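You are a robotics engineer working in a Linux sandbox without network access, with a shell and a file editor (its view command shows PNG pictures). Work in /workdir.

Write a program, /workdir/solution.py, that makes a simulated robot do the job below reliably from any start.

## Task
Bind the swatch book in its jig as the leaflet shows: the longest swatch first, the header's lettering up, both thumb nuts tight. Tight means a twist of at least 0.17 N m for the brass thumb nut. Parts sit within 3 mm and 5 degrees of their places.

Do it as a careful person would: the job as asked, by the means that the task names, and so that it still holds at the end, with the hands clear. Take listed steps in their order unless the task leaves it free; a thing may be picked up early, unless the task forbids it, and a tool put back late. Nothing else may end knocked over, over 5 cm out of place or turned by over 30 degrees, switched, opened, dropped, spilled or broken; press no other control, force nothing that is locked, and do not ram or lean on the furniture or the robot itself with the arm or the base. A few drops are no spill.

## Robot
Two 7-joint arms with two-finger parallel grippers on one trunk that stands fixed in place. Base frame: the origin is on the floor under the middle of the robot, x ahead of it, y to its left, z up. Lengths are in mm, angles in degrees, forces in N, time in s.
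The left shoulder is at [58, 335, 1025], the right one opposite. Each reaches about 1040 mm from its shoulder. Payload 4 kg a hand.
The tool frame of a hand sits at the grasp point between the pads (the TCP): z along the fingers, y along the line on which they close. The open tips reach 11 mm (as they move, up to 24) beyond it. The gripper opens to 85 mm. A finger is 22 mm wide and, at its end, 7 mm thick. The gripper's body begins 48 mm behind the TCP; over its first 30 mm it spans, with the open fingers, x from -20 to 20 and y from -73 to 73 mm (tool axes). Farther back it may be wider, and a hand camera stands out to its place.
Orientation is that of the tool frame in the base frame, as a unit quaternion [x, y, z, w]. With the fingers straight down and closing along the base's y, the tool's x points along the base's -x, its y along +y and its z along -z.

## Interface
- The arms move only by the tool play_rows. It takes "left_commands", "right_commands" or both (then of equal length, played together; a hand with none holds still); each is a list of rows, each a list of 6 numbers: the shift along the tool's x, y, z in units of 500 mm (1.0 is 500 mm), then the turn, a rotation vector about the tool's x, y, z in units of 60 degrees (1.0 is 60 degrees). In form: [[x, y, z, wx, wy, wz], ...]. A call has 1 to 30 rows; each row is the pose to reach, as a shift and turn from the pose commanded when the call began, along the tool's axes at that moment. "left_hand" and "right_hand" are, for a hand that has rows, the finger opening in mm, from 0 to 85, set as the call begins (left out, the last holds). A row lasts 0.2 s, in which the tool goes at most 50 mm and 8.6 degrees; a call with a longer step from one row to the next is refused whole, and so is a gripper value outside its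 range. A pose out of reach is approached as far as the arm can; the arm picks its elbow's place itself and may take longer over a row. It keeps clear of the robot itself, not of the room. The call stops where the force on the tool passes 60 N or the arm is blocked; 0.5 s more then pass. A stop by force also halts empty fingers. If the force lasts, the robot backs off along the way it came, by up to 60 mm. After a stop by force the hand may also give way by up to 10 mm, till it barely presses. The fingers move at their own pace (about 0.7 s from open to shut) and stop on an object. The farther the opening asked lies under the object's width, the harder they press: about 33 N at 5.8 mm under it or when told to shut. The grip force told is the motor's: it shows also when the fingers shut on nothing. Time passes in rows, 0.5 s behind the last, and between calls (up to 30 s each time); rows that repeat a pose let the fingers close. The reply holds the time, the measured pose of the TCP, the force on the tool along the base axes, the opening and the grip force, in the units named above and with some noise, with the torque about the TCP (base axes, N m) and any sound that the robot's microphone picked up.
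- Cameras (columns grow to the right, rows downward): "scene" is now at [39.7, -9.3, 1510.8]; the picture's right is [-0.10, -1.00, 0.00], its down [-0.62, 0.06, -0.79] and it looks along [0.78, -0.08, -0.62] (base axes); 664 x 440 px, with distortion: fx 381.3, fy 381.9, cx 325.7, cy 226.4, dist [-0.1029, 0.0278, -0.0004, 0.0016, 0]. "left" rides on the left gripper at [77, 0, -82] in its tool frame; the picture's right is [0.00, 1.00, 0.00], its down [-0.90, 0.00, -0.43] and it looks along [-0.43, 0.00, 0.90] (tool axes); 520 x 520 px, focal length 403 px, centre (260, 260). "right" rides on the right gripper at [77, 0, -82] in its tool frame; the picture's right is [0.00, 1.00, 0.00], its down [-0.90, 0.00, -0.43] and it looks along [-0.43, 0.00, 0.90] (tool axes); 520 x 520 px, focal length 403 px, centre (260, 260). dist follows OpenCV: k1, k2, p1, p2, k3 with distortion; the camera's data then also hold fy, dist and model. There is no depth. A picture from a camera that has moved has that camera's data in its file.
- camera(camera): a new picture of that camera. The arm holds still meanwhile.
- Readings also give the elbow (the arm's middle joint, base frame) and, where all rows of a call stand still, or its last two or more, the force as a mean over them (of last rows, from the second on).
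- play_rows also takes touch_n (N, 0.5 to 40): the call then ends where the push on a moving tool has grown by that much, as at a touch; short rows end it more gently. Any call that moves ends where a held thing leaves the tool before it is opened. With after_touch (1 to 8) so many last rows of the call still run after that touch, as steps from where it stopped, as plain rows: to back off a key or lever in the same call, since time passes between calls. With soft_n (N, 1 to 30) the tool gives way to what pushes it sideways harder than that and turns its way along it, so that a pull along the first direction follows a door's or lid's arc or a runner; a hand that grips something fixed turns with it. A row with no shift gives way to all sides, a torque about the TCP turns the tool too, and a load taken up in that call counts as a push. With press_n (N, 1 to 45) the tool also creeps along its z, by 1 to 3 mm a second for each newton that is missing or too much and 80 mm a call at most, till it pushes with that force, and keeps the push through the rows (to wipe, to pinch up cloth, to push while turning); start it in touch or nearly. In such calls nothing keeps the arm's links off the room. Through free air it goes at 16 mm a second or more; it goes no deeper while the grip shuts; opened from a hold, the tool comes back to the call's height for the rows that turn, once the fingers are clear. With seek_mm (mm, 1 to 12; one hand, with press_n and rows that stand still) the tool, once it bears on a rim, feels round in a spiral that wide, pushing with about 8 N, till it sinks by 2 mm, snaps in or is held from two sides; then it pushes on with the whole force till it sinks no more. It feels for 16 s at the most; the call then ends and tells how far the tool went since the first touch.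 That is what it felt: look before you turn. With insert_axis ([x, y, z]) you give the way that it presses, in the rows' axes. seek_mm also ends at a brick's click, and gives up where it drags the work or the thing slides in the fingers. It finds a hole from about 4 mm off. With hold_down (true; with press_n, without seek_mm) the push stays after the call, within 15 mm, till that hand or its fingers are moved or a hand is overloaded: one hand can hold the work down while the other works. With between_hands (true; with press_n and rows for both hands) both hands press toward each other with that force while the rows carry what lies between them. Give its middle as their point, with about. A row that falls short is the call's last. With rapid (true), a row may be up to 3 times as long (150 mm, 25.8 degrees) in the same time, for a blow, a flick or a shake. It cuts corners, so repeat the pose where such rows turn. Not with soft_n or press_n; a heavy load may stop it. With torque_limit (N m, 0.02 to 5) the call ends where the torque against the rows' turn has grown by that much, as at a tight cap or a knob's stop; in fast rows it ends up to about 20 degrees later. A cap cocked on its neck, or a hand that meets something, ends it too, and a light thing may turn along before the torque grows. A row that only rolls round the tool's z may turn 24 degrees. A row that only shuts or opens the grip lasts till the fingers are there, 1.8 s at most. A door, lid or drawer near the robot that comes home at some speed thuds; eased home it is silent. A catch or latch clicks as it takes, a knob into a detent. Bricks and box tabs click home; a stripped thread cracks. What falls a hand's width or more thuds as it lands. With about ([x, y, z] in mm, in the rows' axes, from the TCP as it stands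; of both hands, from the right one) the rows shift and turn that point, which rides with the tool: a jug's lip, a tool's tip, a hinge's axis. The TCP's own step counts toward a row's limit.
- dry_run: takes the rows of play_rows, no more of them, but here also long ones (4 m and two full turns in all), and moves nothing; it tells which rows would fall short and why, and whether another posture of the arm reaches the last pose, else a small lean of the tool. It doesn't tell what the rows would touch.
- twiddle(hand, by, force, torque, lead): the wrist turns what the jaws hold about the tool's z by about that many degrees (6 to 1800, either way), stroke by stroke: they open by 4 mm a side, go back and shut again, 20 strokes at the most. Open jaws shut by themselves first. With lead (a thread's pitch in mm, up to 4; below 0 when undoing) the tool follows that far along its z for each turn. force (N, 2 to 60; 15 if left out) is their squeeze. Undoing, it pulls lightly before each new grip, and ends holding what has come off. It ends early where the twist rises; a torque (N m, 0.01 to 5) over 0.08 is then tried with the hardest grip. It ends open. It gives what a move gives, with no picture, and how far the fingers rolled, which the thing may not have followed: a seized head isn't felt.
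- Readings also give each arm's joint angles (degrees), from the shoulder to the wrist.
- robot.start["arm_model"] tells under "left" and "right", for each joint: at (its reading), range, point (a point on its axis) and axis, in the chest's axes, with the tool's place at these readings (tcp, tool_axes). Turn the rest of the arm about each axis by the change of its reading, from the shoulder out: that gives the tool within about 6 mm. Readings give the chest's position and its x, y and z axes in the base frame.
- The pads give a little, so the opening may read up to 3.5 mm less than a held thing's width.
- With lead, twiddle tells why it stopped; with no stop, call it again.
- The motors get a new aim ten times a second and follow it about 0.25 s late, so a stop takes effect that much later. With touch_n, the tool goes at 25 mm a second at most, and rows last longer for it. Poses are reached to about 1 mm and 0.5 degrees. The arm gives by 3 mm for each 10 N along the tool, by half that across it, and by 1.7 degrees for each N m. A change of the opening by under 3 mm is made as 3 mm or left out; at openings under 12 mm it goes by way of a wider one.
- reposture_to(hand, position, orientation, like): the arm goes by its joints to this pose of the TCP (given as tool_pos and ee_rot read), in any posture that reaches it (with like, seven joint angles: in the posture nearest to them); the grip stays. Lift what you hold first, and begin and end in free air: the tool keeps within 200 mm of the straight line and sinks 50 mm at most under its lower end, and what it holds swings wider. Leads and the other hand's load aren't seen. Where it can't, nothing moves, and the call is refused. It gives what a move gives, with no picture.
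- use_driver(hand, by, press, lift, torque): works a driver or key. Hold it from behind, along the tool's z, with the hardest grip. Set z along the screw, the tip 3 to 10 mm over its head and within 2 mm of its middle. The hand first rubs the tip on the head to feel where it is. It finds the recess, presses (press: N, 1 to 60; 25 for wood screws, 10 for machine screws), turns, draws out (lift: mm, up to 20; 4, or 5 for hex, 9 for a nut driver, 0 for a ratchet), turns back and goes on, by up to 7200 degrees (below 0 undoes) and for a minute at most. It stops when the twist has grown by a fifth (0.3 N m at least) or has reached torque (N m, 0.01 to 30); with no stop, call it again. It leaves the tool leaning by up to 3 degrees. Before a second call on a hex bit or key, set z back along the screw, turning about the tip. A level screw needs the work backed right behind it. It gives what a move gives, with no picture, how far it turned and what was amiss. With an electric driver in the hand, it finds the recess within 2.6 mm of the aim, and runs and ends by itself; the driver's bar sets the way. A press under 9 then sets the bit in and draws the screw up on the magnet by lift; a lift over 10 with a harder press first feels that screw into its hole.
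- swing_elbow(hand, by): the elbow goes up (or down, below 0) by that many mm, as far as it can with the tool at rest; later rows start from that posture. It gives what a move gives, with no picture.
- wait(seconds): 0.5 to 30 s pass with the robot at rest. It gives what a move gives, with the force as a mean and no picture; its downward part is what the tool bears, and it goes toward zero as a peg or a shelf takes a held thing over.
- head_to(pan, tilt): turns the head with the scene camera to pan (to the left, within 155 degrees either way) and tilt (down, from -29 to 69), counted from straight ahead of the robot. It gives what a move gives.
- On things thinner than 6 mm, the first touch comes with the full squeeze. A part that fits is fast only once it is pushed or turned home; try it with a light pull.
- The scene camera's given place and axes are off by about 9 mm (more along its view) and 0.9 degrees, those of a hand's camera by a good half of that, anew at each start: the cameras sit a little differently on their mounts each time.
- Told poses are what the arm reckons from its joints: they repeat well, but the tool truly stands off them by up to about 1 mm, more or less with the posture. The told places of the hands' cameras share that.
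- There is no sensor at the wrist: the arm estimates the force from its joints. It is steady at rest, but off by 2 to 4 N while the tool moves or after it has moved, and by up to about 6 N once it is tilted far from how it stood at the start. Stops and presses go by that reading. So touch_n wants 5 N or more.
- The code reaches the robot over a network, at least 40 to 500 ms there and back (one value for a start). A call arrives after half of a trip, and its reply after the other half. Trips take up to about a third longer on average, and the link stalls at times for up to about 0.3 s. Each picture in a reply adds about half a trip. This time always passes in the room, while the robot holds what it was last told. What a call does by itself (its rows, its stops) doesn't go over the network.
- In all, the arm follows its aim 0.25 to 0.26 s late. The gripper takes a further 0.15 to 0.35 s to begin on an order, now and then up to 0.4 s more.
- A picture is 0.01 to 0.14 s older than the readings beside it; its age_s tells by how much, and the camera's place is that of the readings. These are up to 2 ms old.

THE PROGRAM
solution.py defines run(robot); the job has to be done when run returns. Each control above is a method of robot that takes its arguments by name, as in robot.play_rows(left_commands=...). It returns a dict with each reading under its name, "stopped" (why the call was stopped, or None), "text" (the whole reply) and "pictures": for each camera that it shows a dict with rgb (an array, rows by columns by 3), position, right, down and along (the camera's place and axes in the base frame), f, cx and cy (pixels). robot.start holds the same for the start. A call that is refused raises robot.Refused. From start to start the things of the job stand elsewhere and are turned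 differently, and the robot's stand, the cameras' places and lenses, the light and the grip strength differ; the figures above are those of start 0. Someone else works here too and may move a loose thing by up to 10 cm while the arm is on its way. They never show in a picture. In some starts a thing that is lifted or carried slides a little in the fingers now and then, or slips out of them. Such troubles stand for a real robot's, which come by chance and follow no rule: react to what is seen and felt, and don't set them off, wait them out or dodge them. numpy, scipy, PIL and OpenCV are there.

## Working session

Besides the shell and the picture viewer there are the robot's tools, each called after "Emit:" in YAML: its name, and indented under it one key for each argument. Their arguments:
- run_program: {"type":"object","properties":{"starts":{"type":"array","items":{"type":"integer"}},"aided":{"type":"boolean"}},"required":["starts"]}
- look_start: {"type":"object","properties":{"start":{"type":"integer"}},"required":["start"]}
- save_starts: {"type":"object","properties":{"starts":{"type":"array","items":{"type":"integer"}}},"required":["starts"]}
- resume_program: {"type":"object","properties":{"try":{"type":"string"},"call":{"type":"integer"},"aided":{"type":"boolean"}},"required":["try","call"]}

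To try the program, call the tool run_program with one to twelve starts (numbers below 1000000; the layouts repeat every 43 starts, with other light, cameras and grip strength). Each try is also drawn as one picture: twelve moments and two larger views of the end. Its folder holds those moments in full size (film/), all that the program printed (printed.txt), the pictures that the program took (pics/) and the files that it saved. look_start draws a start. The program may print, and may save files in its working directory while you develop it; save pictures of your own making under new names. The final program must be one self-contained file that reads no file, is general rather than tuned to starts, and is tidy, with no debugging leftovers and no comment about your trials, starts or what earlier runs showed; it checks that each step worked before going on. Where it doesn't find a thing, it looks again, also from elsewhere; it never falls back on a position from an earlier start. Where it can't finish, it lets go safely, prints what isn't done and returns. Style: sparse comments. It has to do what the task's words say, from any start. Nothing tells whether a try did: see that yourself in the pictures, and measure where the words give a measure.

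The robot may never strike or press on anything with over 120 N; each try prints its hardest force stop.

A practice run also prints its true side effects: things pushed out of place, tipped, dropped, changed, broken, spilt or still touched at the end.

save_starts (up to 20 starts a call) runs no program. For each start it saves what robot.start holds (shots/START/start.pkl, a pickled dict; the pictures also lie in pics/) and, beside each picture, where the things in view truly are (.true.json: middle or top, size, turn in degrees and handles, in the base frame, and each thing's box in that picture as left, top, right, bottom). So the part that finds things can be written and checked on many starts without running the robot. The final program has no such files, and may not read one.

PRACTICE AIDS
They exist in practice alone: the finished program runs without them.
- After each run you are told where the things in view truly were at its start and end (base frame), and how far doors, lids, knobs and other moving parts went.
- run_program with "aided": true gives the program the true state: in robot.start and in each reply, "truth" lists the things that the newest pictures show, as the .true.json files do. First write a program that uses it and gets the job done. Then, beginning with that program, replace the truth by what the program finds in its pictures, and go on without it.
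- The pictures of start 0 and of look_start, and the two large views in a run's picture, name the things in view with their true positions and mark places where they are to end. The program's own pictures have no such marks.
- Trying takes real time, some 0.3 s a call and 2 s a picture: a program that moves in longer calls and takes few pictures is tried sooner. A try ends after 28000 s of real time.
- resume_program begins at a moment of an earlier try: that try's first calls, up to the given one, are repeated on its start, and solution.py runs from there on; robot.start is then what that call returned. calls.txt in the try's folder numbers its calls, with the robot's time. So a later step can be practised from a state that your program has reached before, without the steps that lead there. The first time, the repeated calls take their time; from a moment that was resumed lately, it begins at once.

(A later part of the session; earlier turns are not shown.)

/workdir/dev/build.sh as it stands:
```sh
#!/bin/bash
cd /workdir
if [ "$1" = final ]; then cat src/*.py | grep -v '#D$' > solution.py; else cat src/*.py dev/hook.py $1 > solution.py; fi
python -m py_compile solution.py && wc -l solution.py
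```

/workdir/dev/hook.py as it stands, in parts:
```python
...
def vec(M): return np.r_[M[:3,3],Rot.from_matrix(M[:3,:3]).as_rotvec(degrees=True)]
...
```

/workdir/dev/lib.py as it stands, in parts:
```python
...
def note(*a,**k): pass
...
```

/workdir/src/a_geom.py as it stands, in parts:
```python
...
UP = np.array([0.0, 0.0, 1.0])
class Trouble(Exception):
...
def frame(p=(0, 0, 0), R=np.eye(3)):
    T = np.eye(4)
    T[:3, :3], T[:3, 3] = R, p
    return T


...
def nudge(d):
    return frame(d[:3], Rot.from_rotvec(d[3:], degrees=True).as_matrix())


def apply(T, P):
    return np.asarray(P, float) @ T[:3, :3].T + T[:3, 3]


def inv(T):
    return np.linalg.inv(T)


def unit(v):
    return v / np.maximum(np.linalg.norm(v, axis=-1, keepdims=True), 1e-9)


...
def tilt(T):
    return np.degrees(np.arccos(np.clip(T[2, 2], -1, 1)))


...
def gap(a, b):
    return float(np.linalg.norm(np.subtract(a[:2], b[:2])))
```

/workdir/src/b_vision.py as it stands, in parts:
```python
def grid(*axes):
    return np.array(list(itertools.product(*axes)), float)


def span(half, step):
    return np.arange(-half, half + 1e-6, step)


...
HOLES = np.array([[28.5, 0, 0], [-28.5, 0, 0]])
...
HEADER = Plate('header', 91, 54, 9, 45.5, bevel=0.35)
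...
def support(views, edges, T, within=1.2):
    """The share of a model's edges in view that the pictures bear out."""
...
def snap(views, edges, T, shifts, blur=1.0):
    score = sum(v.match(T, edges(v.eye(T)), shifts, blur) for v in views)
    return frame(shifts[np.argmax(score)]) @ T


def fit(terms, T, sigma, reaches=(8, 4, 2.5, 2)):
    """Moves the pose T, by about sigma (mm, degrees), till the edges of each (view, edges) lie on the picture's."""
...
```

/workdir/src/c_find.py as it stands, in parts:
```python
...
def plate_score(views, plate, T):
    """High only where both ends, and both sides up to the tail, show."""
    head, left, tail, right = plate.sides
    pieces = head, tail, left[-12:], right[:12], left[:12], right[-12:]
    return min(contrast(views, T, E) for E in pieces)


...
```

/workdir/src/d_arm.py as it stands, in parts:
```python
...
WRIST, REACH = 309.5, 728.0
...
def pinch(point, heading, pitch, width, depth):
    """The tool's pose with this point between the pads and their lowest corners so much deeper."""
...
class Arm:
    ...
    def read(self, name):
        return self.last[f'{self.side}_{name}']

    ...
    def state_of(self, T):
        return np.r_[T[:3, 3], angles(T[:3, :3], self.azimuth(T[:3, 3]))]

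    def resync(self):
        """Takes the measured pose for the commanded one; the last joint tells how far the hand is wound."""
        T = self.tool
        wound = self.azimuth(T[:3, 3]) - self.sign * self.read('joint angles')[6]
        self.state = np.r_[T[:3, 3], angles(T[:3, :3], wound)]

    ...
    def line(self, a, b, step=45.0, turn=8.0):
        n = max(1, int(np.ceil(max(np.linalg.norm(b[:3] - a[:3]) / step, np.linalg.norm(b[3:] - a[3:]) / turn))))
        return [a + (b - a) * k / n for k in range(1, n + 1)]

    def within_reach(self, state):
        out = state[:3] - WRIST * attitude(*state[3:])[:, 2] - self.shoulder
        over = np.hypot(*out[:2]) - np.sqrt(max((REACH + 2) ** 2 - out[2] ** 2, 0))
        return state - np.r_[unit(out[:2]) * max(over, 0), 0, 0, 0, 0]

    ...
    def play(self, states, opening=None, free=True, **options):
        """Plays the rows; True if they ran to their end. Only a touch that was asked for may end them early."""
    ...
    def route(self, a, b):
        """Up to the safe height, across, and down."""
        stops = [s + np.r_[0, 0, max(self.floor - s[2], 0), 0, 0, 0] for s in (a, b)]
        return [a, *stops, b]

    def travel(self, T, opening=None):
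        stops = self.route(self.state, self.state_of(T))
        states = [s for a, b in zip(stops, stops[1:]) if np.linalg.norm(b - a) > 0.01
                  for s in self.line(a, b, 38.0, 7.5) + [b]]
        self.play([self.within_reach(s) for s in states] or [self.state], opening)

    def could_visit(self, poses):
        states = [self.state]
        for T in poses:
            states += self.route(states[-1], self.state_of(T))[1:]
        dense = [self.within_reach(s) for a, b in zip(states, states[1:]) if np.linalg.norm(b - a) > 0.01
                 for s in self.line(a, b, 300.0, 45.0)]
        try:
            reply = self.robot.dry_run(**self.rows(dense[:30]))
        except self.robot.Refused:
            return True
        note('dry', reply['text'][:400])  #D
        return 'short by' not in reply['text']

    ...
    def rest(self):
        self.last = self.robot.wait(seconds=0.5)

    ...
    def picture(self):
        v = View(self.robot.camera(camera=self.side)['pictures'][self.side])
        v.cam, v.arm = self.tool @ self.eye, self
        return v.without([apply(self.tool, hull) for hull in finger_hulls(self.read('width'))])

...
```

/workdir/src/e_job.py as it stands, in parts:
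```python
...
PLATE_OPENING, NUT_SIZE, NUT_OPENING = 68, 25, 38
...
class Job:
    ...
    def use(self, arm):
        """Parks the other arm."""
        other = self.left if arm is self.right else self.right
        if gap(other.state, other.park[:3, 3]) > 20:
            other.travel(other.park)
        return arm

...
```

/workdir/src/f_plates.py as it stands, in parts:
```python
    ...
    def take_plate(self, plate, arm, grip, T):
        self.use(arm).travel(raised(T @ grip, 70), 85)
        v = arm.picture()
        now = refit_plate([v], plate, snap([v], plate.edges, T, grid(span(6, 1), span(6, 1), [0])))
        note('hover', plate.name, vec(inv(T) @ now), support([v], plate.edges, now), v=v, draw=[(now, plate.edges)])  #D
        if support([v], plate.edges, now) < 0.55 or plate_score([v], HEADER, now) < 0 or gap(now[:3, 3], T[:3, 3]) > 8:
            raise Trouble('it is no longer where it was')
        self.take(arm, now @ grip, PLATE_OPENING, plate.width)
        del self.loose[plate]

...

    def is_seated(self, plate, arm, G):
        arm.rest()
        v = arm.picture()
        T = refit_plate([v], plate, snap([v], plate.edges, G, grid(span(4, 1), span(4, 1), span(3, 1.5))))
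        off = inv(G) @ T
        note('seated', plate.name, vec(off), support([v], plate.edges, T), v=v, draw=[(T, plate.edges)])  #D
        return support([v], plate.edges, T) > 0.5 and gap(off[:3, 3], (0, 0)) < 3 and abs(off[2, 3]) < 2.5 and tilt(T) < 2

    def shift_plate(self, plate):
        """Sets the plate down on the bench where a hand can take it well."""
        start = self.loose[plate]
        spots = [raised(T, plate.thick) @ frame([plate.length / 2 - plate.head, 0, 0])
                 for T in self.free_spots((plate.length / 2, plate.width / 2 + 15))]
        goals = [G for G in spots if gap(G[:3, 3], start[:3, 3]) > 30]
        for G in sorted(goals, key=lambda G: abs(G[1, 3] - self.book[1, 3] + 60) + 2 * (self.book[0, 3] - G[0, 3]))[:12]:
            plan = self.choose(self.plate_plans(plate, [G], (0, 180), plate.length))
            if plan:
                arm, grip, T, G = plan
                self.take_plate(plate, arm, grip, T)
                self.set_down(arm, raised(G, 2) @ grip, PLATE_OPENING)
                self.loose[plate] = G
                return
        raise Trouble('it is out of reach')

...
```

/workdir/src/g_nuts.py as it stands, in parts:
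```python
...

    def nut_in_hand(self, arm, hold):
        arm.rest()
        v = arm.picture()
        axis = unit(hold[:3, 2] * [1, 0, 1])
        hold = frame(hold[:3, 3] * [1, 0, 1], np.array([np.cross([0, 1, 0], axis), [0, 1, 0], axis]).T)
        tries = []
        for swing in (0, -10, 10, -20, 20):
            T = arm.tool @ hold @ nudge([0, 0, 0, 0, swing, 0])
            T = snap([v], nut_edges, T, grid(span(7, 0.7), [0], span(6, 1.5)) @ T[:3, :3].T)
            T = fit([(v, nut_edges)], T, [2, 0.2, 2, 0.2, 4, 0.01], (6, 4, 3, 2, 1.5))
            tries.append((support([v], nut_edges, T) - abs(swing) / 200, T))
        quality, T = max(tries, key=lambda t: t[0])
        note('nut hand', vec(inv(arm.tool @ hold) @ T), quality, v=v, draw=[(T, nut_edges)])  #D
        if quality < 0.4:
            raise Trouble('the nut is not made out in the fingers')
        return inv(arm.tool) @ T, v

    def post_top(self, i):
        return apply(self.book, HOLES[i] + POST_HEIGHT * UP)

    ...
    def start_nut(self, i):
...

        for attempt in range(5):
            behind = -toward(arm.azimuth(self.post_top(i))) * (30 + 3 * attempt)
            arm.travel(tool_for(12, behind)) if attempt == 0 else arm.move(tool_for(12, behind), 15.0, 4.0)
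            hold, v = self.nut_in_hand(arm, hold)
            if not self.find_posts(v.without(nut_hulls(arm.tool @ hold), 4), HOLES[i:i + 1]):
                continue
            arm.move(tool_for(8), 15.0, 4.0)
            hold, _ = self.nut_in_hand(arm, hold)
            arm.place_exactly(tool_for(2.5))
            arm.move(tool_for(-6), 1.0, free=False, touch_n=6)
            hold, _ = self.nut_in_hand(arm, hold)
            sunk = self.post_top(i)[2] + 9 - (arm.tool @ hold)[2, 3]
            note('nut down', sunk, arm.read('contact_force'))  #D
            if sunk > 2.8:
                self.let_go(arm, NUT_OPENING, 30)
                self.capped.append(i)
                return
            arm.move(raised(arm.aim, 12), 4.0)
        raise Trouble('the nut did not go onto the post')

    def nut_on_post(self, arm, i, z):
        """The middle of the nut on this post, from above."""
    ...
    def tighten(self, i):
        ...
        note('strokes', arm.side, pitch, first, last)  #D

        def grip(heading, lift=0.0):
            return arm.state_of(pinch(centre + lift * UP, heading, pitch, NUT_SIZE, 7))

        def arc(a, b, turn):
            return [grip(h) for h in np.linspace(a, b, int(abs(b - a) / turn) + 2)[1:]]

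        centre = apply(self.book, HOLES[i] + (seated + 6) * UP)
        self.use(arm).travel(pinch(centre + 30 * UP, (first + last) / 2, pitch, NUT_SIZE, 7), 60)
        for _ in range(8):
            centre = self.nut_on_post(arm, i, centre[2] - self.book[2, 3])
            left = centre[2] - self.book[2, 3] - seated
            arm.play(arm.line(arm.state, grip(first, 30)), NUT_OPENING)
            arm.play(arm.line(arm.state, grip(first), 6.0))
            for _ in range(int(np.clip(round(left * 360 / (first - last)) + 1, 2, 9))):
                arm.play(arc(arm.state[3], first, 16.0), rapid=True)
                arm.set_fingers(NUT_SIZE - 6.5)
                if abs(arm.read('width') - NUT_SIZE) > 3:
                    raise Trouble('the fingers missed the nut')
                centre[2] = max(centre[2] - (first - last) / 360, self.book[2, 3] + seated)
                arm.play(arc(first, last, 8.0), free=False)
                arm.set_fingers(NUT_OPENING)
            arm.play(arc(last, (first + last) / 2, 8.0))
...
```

```bash
cd /workdir && cat > dev/sub.py <<'E'
def sub(path, a, b):
    path='/workdir/src/'+path
    s=open(path).read(); assert s.count(a)==1, (path,s.count(a),a); open(path,'w').write(s.replace(a,b))
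def between(path, a, b, new):
    """replace from the start of a up to (not including) b"""
    path='/workdir/src/'+path
    s=open(path).read(); i=s.index(a); j=s.index(b,i) if b else len(s); open(path,'w').write(s[:i]+new+s[j:])
E
cd dev && python - <<'E'
from sub import *
between('d_arm.py','    def travel(self','    def could_visit','''    def raise_elbow(self):
        """The elbow drifts round the line from shoulder to wrist; this swings it back to the top."""
        axis = unit(apply(self.tool, -WRIST * UP) - self.shoulder)
        out, up = (v - axis * (v @ axis) for v in (self.read('elbow') - self.shoulder, UP))
        rise = (unit(up) * np.linalg.norm(out) - out)[2]
        if unit(out) @ unit(up) < 0.9 and rise > 8:
            note('swing', self.side, np.degrees(np.arccos(unit(out) @ unit(up))), rise, self.read('joint angles'))  #D
            self.last = self.robot.swing_elbow(hand=self.side, by=float(rise))
            note('swung', self.read('elbow'), self.read('joint angles'), vec(inv(self.aim) @ self.tool), self.last['text'].split('\\n')[-1])  #D
            self.resync()

    def travel(self, T, opening=None):
        self.raise_elbow()
        stops = self.route(self.state, self.state_of(T))
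        states = [self.within_reach(s) for a, b in zip(stops, stops[1:]) if np.linalg.norm(b - a) > 0.01
                  for s in self.line(a, b, 38.0, 7.5) + [b]] or [self.state]
        for part in np.array_split(states, len(states) // 16 + 1):
            self.play(list(part), opening)
            self.raise_elbow()

''')
sub('f_plates.py'," or plate_score([v], HEADER, now) < 0 or"," or")
between('f_plates.py','    def is_seated','    def shift_plate','''    def is_seated(self, plate, arm, G):
        arm.rest()
        v = arm.picture()
        T = max((fit([(v, plate.edges)], G @ frame(s), [1, 1, 1.5, 0.3, 0.5, 0.5], (3, 2, 1.5))
                 for s in grid(span(1.5, 1.5), span(1.5, 1.5), [0])), key=lambda T: support([v], plate.edges, T))
        off = inv(G) @ T
        note('seated', plate.name, vec(off), support([v], plate.edges, T), v=v, draw=[(T, plate.edges)])  #D
        return support([v], plate.edges, T) > 0.6 and gap(off[:3, 3], (0, 0)) < 3 and abs(off[2, 3]) < 3 and tilt(T) < 2

''')
between('g_nuts.py','    def nut_in_hand','    def post_top','''    def nut_in_hand(self, arm, hold, swings=(0, -10, 10, -20, 20, -30, 30)):
        """The nut's pose in the tool frame; it can only slide along the pads and swing between them."""
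        arm.rest()
        v = arm.picture()
        axis = unit(hold[:3, 2] * [1, 0, 1])
        hold = frame(hold[:3, 3] * [1, 0, 1], np.array([np.cross([0, 1, 0], axis), [0, 1, 0], axis]).T)
        tries = []
        for swing in swings:
            T = arm.tool @ hold @ nudge([0, 0, 0, 0, swing, 0])
            T = snap([v], nut_edges, T, grid(span(7, 0.7), [0], span(6, 1.5)) @ T[:3, :3].T)
            T = fit([(v, nut_edges)], T, [2, 0.2, 2, 0.2, 4 if len(swings) > 1 else 0.01, 0.01], (6, 4, 3, 2, 1.5))
            tries.append((support([v], nut_edges, T) - abs(swing) / 300, T))
            if tries[0][0] > 0.82:
                break
        quality, T = max(tries, key=lambda t: t[0])
        note('nut hand', vec(inv(arm.tool @ hold) @ T), quality, v=v, draw=[(T, nut_edges)])  #D
        if quality < 0.4:
            raise Trouble('the nut is not made out in the fingers')
        return inv(arm.tool) @ T, v

''')
sub('g_nuts.py','''            hold, _ = self.nut_in_hand(arm, hold)
            sunk = self.post_top(i)[2] + 9 - (arm.tool @ hold)[2, 3]
            note('nut down', sunk, arm.read('contact_force'))  #D
            if sunk > 2.8:
''','''            slid = inv(hold) @ self.nut_in_hand(arm, hold, [0])[0]
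            sunk = self.post_top(i)[2] + 9 - (arm.tool @ hold)[2, 3]
            note('nut down', sunk, slid[:3, 3], arm.read('contact_force'))  #D
            if sunk > 3.2 and abs(slid[0, 3]) < 0.8 and slid[2, 3] < 2:
''')
between('g_nuts.py','        centre = apply(self.book, HOLES[i] + (seated + 6) * UP)','            arm.play(arm.line(arm.state, grip(first, 30)), NUT_OPENING)','''        centre, home = apply(self.book, HOLES[i] + (seated + 6) * UP), None
        self.use(arm).travel(pinch(centre + 30 * UP, (first + last) / 2, pitch, NUT_SIZE, 7), 60)
        for _ in range(8):
            seen = self.nut_on_post(arm, i, centre[2] - self.book[2, 3])
            if home is None:
                home = centre = seen
            # The strokes drag the book about in its jig; aiming off by as much brings it back.
            centre = np.r_[home[:2] + np.clip(centre - seen, -1.5, 1.5)[:2], max(seen[2] + 0.6, self.book[2, 3] + seated)]
            left = centre[2] - self.book[2, 3] - seated
''')
sub('g_nuts.py','+ 1, 2, 9))):','+ 2, 3, 10))):')
E
cd .. && dev/build.sh
```

```text
1345 solution.py
```

Emit:
run_program:
  starts: [0,1,2,3,5,7,8,11,12,16,18,19]
  aided: true

```text
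start 0: the program ran to its end; ended at 1041 s after 535 calls; force stops 0; side effects: none; picture: runs/011_start0/film.png
truly, at the start (base frame, mm): blue linen swatch middle [750.0, 245.0, 763.0], turned -180.0 degrees; cream linen swatch middle [750.0, -215.0, 763.0], turned -180.0 degrees; red linen swatch middle [750.0, 155.0, 763.0], turned -180.0 degrees; yellow linen swatch middle [750.0, -305.0, 763.0], turned -180.0 degrees; walnut header middle [670.0, 20.0, 764.0], turned -90.0 degrees; brass thumb nut middle [649.0, -123.0, 759.0], turned -144.0 degrees; brass thumb nut middle [604.0, -182.0, 759.0], turned 3.0 degrees
truly, at the end (base frame, mm): blue linen swatch middle [782.0, -22.0, 763.0], turned -90.0 degrees; cream linen swatch middle [782.0, -4.0, 769.0], turned -90.0 degrees; red linen swatch middle [781.0, 13.0, 775.0], turned -90.0 degrees; yellow linen swatch middle [782.0, 30.0, 781.0], turned -90.0 degrees; walnut header middle [781.0, 45.0, 788.0], turned -90.0 degrees; brass thumb nut middle [781.0, 74.0, 800.0], turned -170.0 degrees; brass thumb nut middle [781.0, 17.0, 800.0], turned 5.0 degrees
The swatch book is bound and both nuts are tight.

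start 1: the program ran to its end; ended at 342 s after 216 calls; force stops 0; side effects: none; picture: runs/011_start1/film.png
truly, at the start (base frame, mm): blue linen swatch middle [650.0, 195.0, 763.0], turned 180.0 degrees; cream linen swatch middle [650.0, -265.0, 763.0], turned 180.0 degrees; red linen swatch middle [650.0, 105.0, 763.0], turned 180.0 degrees; yellow linen swatch middle [650.0, -355.0, 763.0], turned 180.0 degrees; walnut header middle [570.0, -30.0, 764.0], turned -90.0 degrees; brass thumb nut middle [535.0, 121.0, 759.0], turned -32.0 degrees; brass thumb nut middle [744.0, -333.0, 759.0], turned -142.0 degrees; binding jig middle [650.0, -80.0, 750.0], turned -90.0 degrees; swatch book back middle [680.0, -80.0, 778.0], turned -90.0 degrees
truly, at the end (base frame, mm): blue linen swatch middle [682.0, -69.0, 763.0], turned -90.0 degrees; cream linen swatch middle [682.0, -52.0, 769.0], turned -89.0 degrees; red linen swatch middle [650.0, 105.0, 763.0], turned 180.0 degrees; yellow linen swatch middle [650.0, -355.0, 763.0], turned 180.0 degrees; walnut header middle [570.0, -30.0, 764.0], turned -90.0 degrees; brass thumb nut middle [535.0, 121.0, 759.0], turned -32.0 degrees; brass thumb nut middle [744.0, -333.0, 759.0], turned -142.0 degrees
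Not done: lay the 190 mm swatch, lay the 155 mm swatch, lay the 120 mm swatch, lay the header, tighten the outer nut, tighten the inner nut (a pose was out of reach).

start 2: the program ran to its end; ended at 609 s after 432 calls; force stops 0; side effects: none; picture: runs/011_start2/film.png
truly, at the start (base frame, mm): blue linen swatch middle [650.0, 145.0, 763.0], turned -180.0 degrees; cream linen swatch middle [650.0, -315.0, 763.0], turned -180.0 degrees; red linen swatch middle [650.0, 55.0, 763.0], turned -180.0 degrees; yellow linen swatch middle [650.0, -405.0, 763.0], turned -180.0 degrees; walnut header middle [570.0, -80.0, 764.0], turned -90.0 degrees; brass thumb nut middle [550.0, -153.0, 759.0], turned 86.0 degrees; brass thumb nut middle [536.0, 20.0, 759.0], turned -35.0 degrees; binding jig middle [650.0, -130.0, 750.0], turned -90.0 degrees; swatch book back middle [680.0, -130.0, 778.0], turned -90.0 degrees
truly, at the end (base frame, mm): blue linen swatch middle [682.0, -120.0, 763.0], turned -90.0 degrees; cream linen swatch middle [682.0, -102.0, 769.0], turned -90.0 degrees; red linen swatch middle [682.0, -85.0, 775.0], turned -90.0 degrees; yellow linen swatch middle [682.0, -67.0, 781.0], turned -90.0 degrees; walnut header middle [682.0, -54.0, 788.0], turned -90.0 degrees; brass thumb nut middle [550.0, -153.0, 759.0], turned 86.0 degrees; brass thumb nut middle [536.0, 20.0, 759.0], turned -35.0 degrees
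Not done: tighten the outer nut, tighten the inner nut (a pose was out of reach).

start 3: the program ran to its end; ended at 490 s after 361 calls; force stops 0; side effects: none; picture: runs/011_start3/film.png
truly, at the start (base frame, mm): blue linen swatch middle [650.0, 295.0, 763.0], turned 180.0 degrees; cream linen swatch middle [650.0, -165.0, 763.0], turned 180.0 degrees; red linen swatch middle [650.0, 205.0, 763.0], turned 180.0 degrees; yellow linen swatch middle [650.0, -255.0, 763.0], turned 180.0 degrees; walnut header middle [570.0, 70.0, 764.0], turned -90.0 degrees; brass thumb nut middle [489.0, -27.0, 749.0], turned 168.0 degrees; brass thumb nut middle [617.0, -56.0, 759.0], turned 91.0 degrees; binding jig middle [650.0, 20.0, 750.0], turned -90.0 degrees; swatch book back middle [680.0, 20.0, 778.0], turned -90.0 degrees
truly, at the end (base frame, mm): blue linen swatch middle [681.0, 30.0, 763.0], turned -90.0 degrees; cream linen swatch middle [681.0, 48.0, 769.0], turned -90.0 degrees; red linen swatch middle [681.0, 65.0, 775.0], turned -90.0 degrees; yellow linen swatch middle [681.0, 83.0, 781.0], turned -89.0 degrees; walnut header middle [680.0, 97.0, 788.0], turned -90.0 degrees; brass thumb nut middle [489.0, -27.0, 749.0], turned 168.0 degrees; brass thumb nut middle [680.0, 126.0, 806.0], turned 127.0 degrees; yellow air stapler magazine slide middle [315.0, 918.0, 762.0], slid to 0.0 (shut 0.0, open 110.0)
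truly, parts that move: yellow air stapler magazine slide slides from 0 (shut) to 110 (open) mm: 0 at the start, 0 to 0 on the way, 0 at the end
Not done: tighten the outer nut, tighten the inner nut (a pose was out of reach).

start 5: the program ran to its end; ended at 946 s after 535 calls; force stops 0; side effects: none; picture: runs/011_start5/film.png
truly, at the start (base frame, mm): blue linen swatch middle [750.0, 195.0, 763.0], turned 180.0 degrees; cream linen swatch middle [750.0, -265.0, 763.0], turned 180.0 degrees; red linen swatch middle [750.0, 105.0, 763.0], turned 180.0 degrees; yellow linen swatch middle [750.0, -355.0, 763.0], turned 180.0 degrees; walnut header middle [670.0, -30.0, 764.0], turned -90.0 degrees; brass thumb nut middle [640.0, 118.0, 759.0], turned 127.0 degrees; brass thumb nut middle [654.0, -383.0, 759.0], turned 8.0 degrees
truly, at the end (base frame, mm): blue linen swatch middle [781.0, -72.0, 763.0], turned -90.0 degrees; cream linen swatch middle [781.0, -55.0, 769.0], turned -90.0 degrees; red linen swatch middle [781.0, -37.0, 775.0], turned -90.0 degrees; yellow linen swatch middle [781.0, -20.0, 781.0], turned -90.0 degrees; walnut header middle [782.0, -5.0, 788.0], turned -90.0 degrees; brass thumb nut middle [781.0, 24.0, 800.0], turned 96.0 degrees; brass thumb nut middle [781.0, -33.0, 800.0], turned 11.0 degrees; yellow air stapler magazine slide middle [415.0, 818.0, 762.0], slid to -0.0 (shut 0.0, open 110.0); yellow air stapler trigger middle [464.0, 864.0, 762.0], turned to -0.0 degrees (shut 0.0, open 14.0); yellow air stapler middle [433.0, 881.0, 762.0], turned -82.0 degrees
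truly, parts that move: yellow air stapler magazine slide slides from 0 (shut) to 110 (open) mm: -0 at the start, -0 to -0 on the way, -0 at the end; yellow air stapler trigger turns from 0 (shut) to 14 (open) degrees: -0 at the start, -0 to -0 on the way, -0 at the end
The swatch book is bound and both nuts are tight.

start 7: the program ran to its end; ended at 969 s after 592 calls; force stops 0; side effects: none; picture: runs/011_start7/film.png
truly, at the start (base frame, mm): blue linen swatch middle [700.0, 145.0, 763.0], turned 180.0 degrees; cream linen swatch middle [700.0, -315.0, 763.0], turned 180.0 degrees; red linen swatch middle [700.0, 55.0, 763.0], turned 180.0 degrees; yellow linen swatch middle [700.0, -405.0, 763.0], turned 180.0 degrees; walnut header middle [620.0, -80.0, 764.0], turned -90.0 degrees; brass thumb nut middle [695.0, -467.0, 759.0], turned -2.0 degrees; brass thumb nut middle [540.0, -188.0, 751.0], turned 75.0 degrees; binding jig middle [700.0, -130.0, 750.0], turned -90.0 degrees; swatch book back middle [730.0, -130.0, 778.0], turned -90.0 degrees
truly, at the end (base frame, mm): blue linen swatch middle [731.0, -122.0, 763.0], turned -90.0 degrees; cream linen swatch middle [731.0, -104.0, 769.0], turned -90.0 degrees; red linen swatch middle [730.0, -87.0, 775.0], turned -90.0 degrees; yellow linen swatch middle [731.0, -68.0, 781.0], turned -90.0 degrees; walnut header middle [731.0, -55.0, 788.0], turned -90.0 degrees; brass thumb nut middle [731.0, -83.0, 800.0], turned 65.0 degrees; brass thumb nut middle [731.0, -26.0, 800.0], turned 91.0 degrees
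The swatch book is bound and both nuts are tight.

start 8: the program ran to its end; ended at 568 s after 405 calls; force stops 0; side effects: none; picture: runs/011_start8/film.png
truly, at the start (base frame, mm): blue linen swatch middle [750.0, 295.0, 763.0], turned 180.0 degrees; cream linen swatch middle [750.0, -165.0, 763.0], turned 180.0 degrees; red linen swatch middle [750.0, 205.0, 763.0], turned 180.0 degrees; yellow linen swatch middle [750.0, -255.0, 763.0], turned 180.0 degrees; walnut header middle [670.0, 70.0, 764.0], turned -90.0 degrees; brass thumb nut middle [782.0, -314.0, 759.0], turned 3.0 degrees; brass thumb nut middle [659.0, -38.0, 759.0], turned 38.0 degrees
truly, at the end (base frame, mm): blue linen swatch middle [499.0, -83.0, 743.0], turned -110.0 degrees; cream linen swatch middle [750.0, -165.0, 763.0], turned 180.0 degrees; red linen swatch middle [750.0, 205.0, 763.0], turned 180.0 degrees; yellow linen swatch middle [750.0, -255.0, 763.0], turned 180.0 degrees; walnut header middle [670.0, 70.0, 764.0], turned -90.0 degrees; brass thumb nut middle [782.0, -314.0, 759.0], turned 3.0 degrees; brass thumb nut middle [659.0, -38.0, 759.0], turned 38.0 degrees
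Not done: lay the 225 mm swatch, lay the 190 mm swatch, lay the 155 mm swatch, lay the 120 mm swatch, lay the header, tighten the outer nut, tighten the inner nut (a pose was out of reach).

start 11: the program ran to its end; ended at 874 s after 483 calls; force stops 0; side effects: none; picture: runs/011_start11/film.png
truly, at the start (base frame, mm): blue linen swatch middle [650.0, 145.0, 763.0], turned 180.0 degrees; cream linen swatch middle [650.0, -315.0, 763.0], turned 180.0 degrees; red linen swatch middle [650.0, 55.0, 763.0], turned 180.0 degrees; yellow linen swatch middle [650.0, -405.0, 763.0], turned 180.0 degrees; walnut header middle [570.0, -80.0, 764.0], turned -90.0 degrees; brass thumb nut middle [516.0, 41.0, 759.0], turned 137.0 degrees; brass thumb nut middle [488.0, -73.0, 749.0], turned -53.0 degrees; binding jig middle [650.0, -130.0, 750.0], turned -90.0 degrees; swatch book back middle [680.0, -130.0, 778.0], turned -90.0 degrees
truly, at the end (base frame, mm): blue linen swatch middle [681.0, -121.0, 763.0], turned -90.0 degrees; cream linen swatch middle [681.0, -103.0, 769.0], turned -90.0 degrees; red linen swatch middle [681.0, -86.0, 775.0], turned -90.0 degrees; yellow linen swatch middle [681.0, -68.0, 781.0], turned -90.0 degrees; walnut header middle [681.0, -54.0, 788.0], turned -90.0 degrees; brass thumb nut middle [681.0, -25.0, 800.0], turned 65.0 degrees; brass thumb nut middle [681.0, -82.0, 800.0], turned -52.0 degrees; yellow air stapler magazine slide middle [315.0, 768.0, 762.0], slid to 0.0 (shut 0.0, open 110.0); yellow air stapler middle [333.0, 831.0, 762.0], turned -82.0 degrees; blue-striped screwdriver middle [602.0, 876.0, 755.0], turned 25.0 degrees
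truly, parts that move: yellow air stapler magazine slide slides from 0 (shut) to 110 (open) mm: 0 at the start, 0 to 0 on the way, 0 at the end
The swatch book is bound and both nuts are tight.

start 12: the program ran to its end; ended at 754 s after 432 calls; force stops 0; side effects: none; picture: runs/011_start12/film.png
truly, at the start (base frame, mm): blue linen swatch middle [650.0, 95.0, 763.0], turned -180.0 degrees; cream linen swatch middle [650.0, -365.0, 763.0], turned -180.0 degrees; red linen swatch middle [650.0, 5.0, 763.0], turned -180.0 degrees; yellow linen swatch middle [650.0, -455.0, 763.0], turned -180.0 degrees; walnut header middle [570.0, -130.0, 764.0], turned -90.0 degrees; brass thumb nut middle [522.0, -206.0, 759.0], turned -172.0 degrees; brass thumb nut middle [522.0, -402.0, 759.0], turned -175.0 degrees; binding jig middle [650.0, -180.0, 750.0], turned -90.0 degrees; swatch book back middle [680.0, -180.0, 778.0], turned -90.0 degrees
truly, at the end (base frame, mm): blue linen swatch middle [680.0, -169.0, 763.0], turned -90.0 degrees; cream linen swatch middle [681.0, -151.0, 769.0], turned -91.0 degrees; red linen swatch middle [681.0, -134.0, 775.0], turned -91.0 degrees; yellow linen swatch middle [680.0, -117.0, 781.0], turned -91.0 degrees; walnut header middle [680.0, -101.0, 788.0], turned -91.0 degrees; brass thumb nut middle [681.0, -74.0, 800.0], turned 164.0 degrees; brass thumb nut middle [680.0, -131.0, 800.0], turned -178.0 degrees; loose thread middle [517.0, 524.0, 741.0]
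The swatch book is bound and both nuts are tight.

start 16: the program ran to its end; ended at 1222 s after 631 calls; force stops 0; side effects: none; picture: runs/011_start16/film.png
truly, at the start (base frame, mm): blue linen swatch middle [650.0, 145.0, 763.0], turned 180.0 degrees; cream linen swatch middle [650.0, -315.0, 763.0], turned 180.0 degrees; red linen swatch middle [650.0, 55.0, 763.0], turned 180.0 degrees; yellow linen swatch middle [650.0, -405.0, 763.0], turned 180.0 degrees; walnut header middle [570.0, -80.0, 764.0], turned -90.0 degrees; brass thumb nut middle [487.0, -184.0, 749.0], turned -50.0 degrees; brass thumb nut middle [712.0, -482.0, 749.0], turned -33.0 degrees; binding jig middle [650.0, -130.0, 750.0], turned -90.0 degrees; swatch book back middle [680.0, -130.0, 778.0], turned -90.0 degrees
truly, at the end (base frame, mm): blue linen swatch middle [681.0, -120.0, 763.0], turned -90.0 degrees; cream linen swatch middle [681.0, -103.0, 769.0], turned -89.0 degrees; red linen swatch middle [681.0, -85.0, 775.0], turned -90.0 degrees; yellow linen swatch middle [681.0, -68.0, 781.0], turned -90.0 degrees; walnut header middle [681.0, -54.0, 788.0], turned -90.0 degrees; brass thumb nut middle [681.0, -24.0, 800.0], turned 8.0 degrees; brass thumb nut middle [681.0, -81.0, 800.0], turned 61.0 degrees
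The swatch book is bound and both nuts are tight.

start 18: the program ran to its end; ended at 683 s after 472 calls; force stops 0; side effects: none; picture: runs/011_start18/film.png
truly, at the start (base frame, mm): blue linen swatch middle [650.0, 245.0, 763.0], turned 180.0 degrees; cream linen swatch middle [650.0, -215.0, 763.0], turned 180.0 degrees; red linen swatch middle [650.0, 155.0, 763.0], turned 180.0 degrees; yellow linen swatch middle [650.0, -305.0, 763.0], turned 180.0 degrees; walnut header middle [570.0, 20.0, 764.0], turned -90.0 degrees; brass thumb nut middle [485.0, -186.0, 752.0], turned 94.0 degrees; brass thumb nut middle [600.0, -385.0, 752.0], turned 179.0 degrees; binding jig middle [650.0, -30.0, 750.0], turned -90.0 degrees; swatch book back middle [680.0, -30.0, 778.0], turned -90.0 degrees
truly, at the end (base frame, mm): blue linen swatch middle [680.0, -4.0, 763.0], turned -89.0 degrees; cream linen swatch middle [680.0, 12.0, 769.0], turned -89.0 degrees; red linen swatch middle [680.0, 30.0, 775.0], turned -89.0 degrees; yellow linen swatch middle [680.0, 48.0, 781.0], turned -89.0 degrees; walnut header middle [419.0, -78.0, 744.0], turned -111.0 degrees; brass thumb nut middle [485.0, -186.0, 752.0], turned 94.0 degrees; brass thumb nut middle [600.0, -385.0, 752.0], turned 179.0 degrees
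Not done: lay the header, tighten the outer nut, tighten the inner nut (it is not made out in the fingers).

start 19: the program ran to its end; ended at 566 s after 354 calls; force stops 0; side effects: none; picture: runs/011_start19/film.png
truly, at the start (base frame, mm): blue linen swatch middle [650.0, 245.0, 763.0], turned -180.0 degrees; cream linen swatch middle [650.0, -215.0, 763.0], turned -180.0 degrees; red linen swatch middle [650.0, 155.0, 763.0], turned -180.0 degrees; yellow linen swatch middle [650.0, -305.0, 763.0], turned -180.0 degrees; walnut header middle [570.0, 20.0, 764.0], turned -90.0 degrees; brass thumb nut middle [657.0, -365.0, 759.0], turned -39.0 degrees; brass thumb nut middle [607.0, -383.0, 752.0], turned -1.0 degrees; binding jig middle [650.0, -30.0, 750.0], turned -90.0 degrees; swatch book back middle [680.0, -30.0, 778.0], turned -90.0 degrees
truly, at the end (base frame, mm): blue linen swatch middle [680.0, -20.0, 763.0], turned -90.0 degrees; cream linen swatch middle [680.0, -3.0, 769.0], turned -90.0 degrees; red linen swatch middle [680.0, 14.0, 775.0], turned -90.0 degrees; yellow linen swatch middle [680.0, 32.0, 781.0], turned -90.0 degrees; walnut header middle [680.0, 47.0, 788.0], turned -90.0 degrees; brass thumb nut middle [671.0, -282.0, 759.0], turned -37.0 degrees; brass thumb nut middle [607.0, -383.0, 752.0], turned -1.0 degrees; yellow air stapler magazine slide middle [314.0, 868.0, 762.0], slid to -0.0 (shut 0.0, open 110.0); yellow air stapler trigger middle [364.0, 914.0, 762.0], turned to -0.0 degrees (shut 0.0, open 14.0)
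truly, parts that move: yellow air stapler magazine slide slides from 0 (shut) to 110 (open) mm: -0 at the start, -0 to -0 on the way, -0 at the end; yellow air stapler trigger turns from 0 (shut) to 14 (open) degrees: -0 at the start, -0 to -0 on the way, -0 at the end
Not done: tighten the outer nut, tighten the inner nut (the nut cannot be set upright).
```

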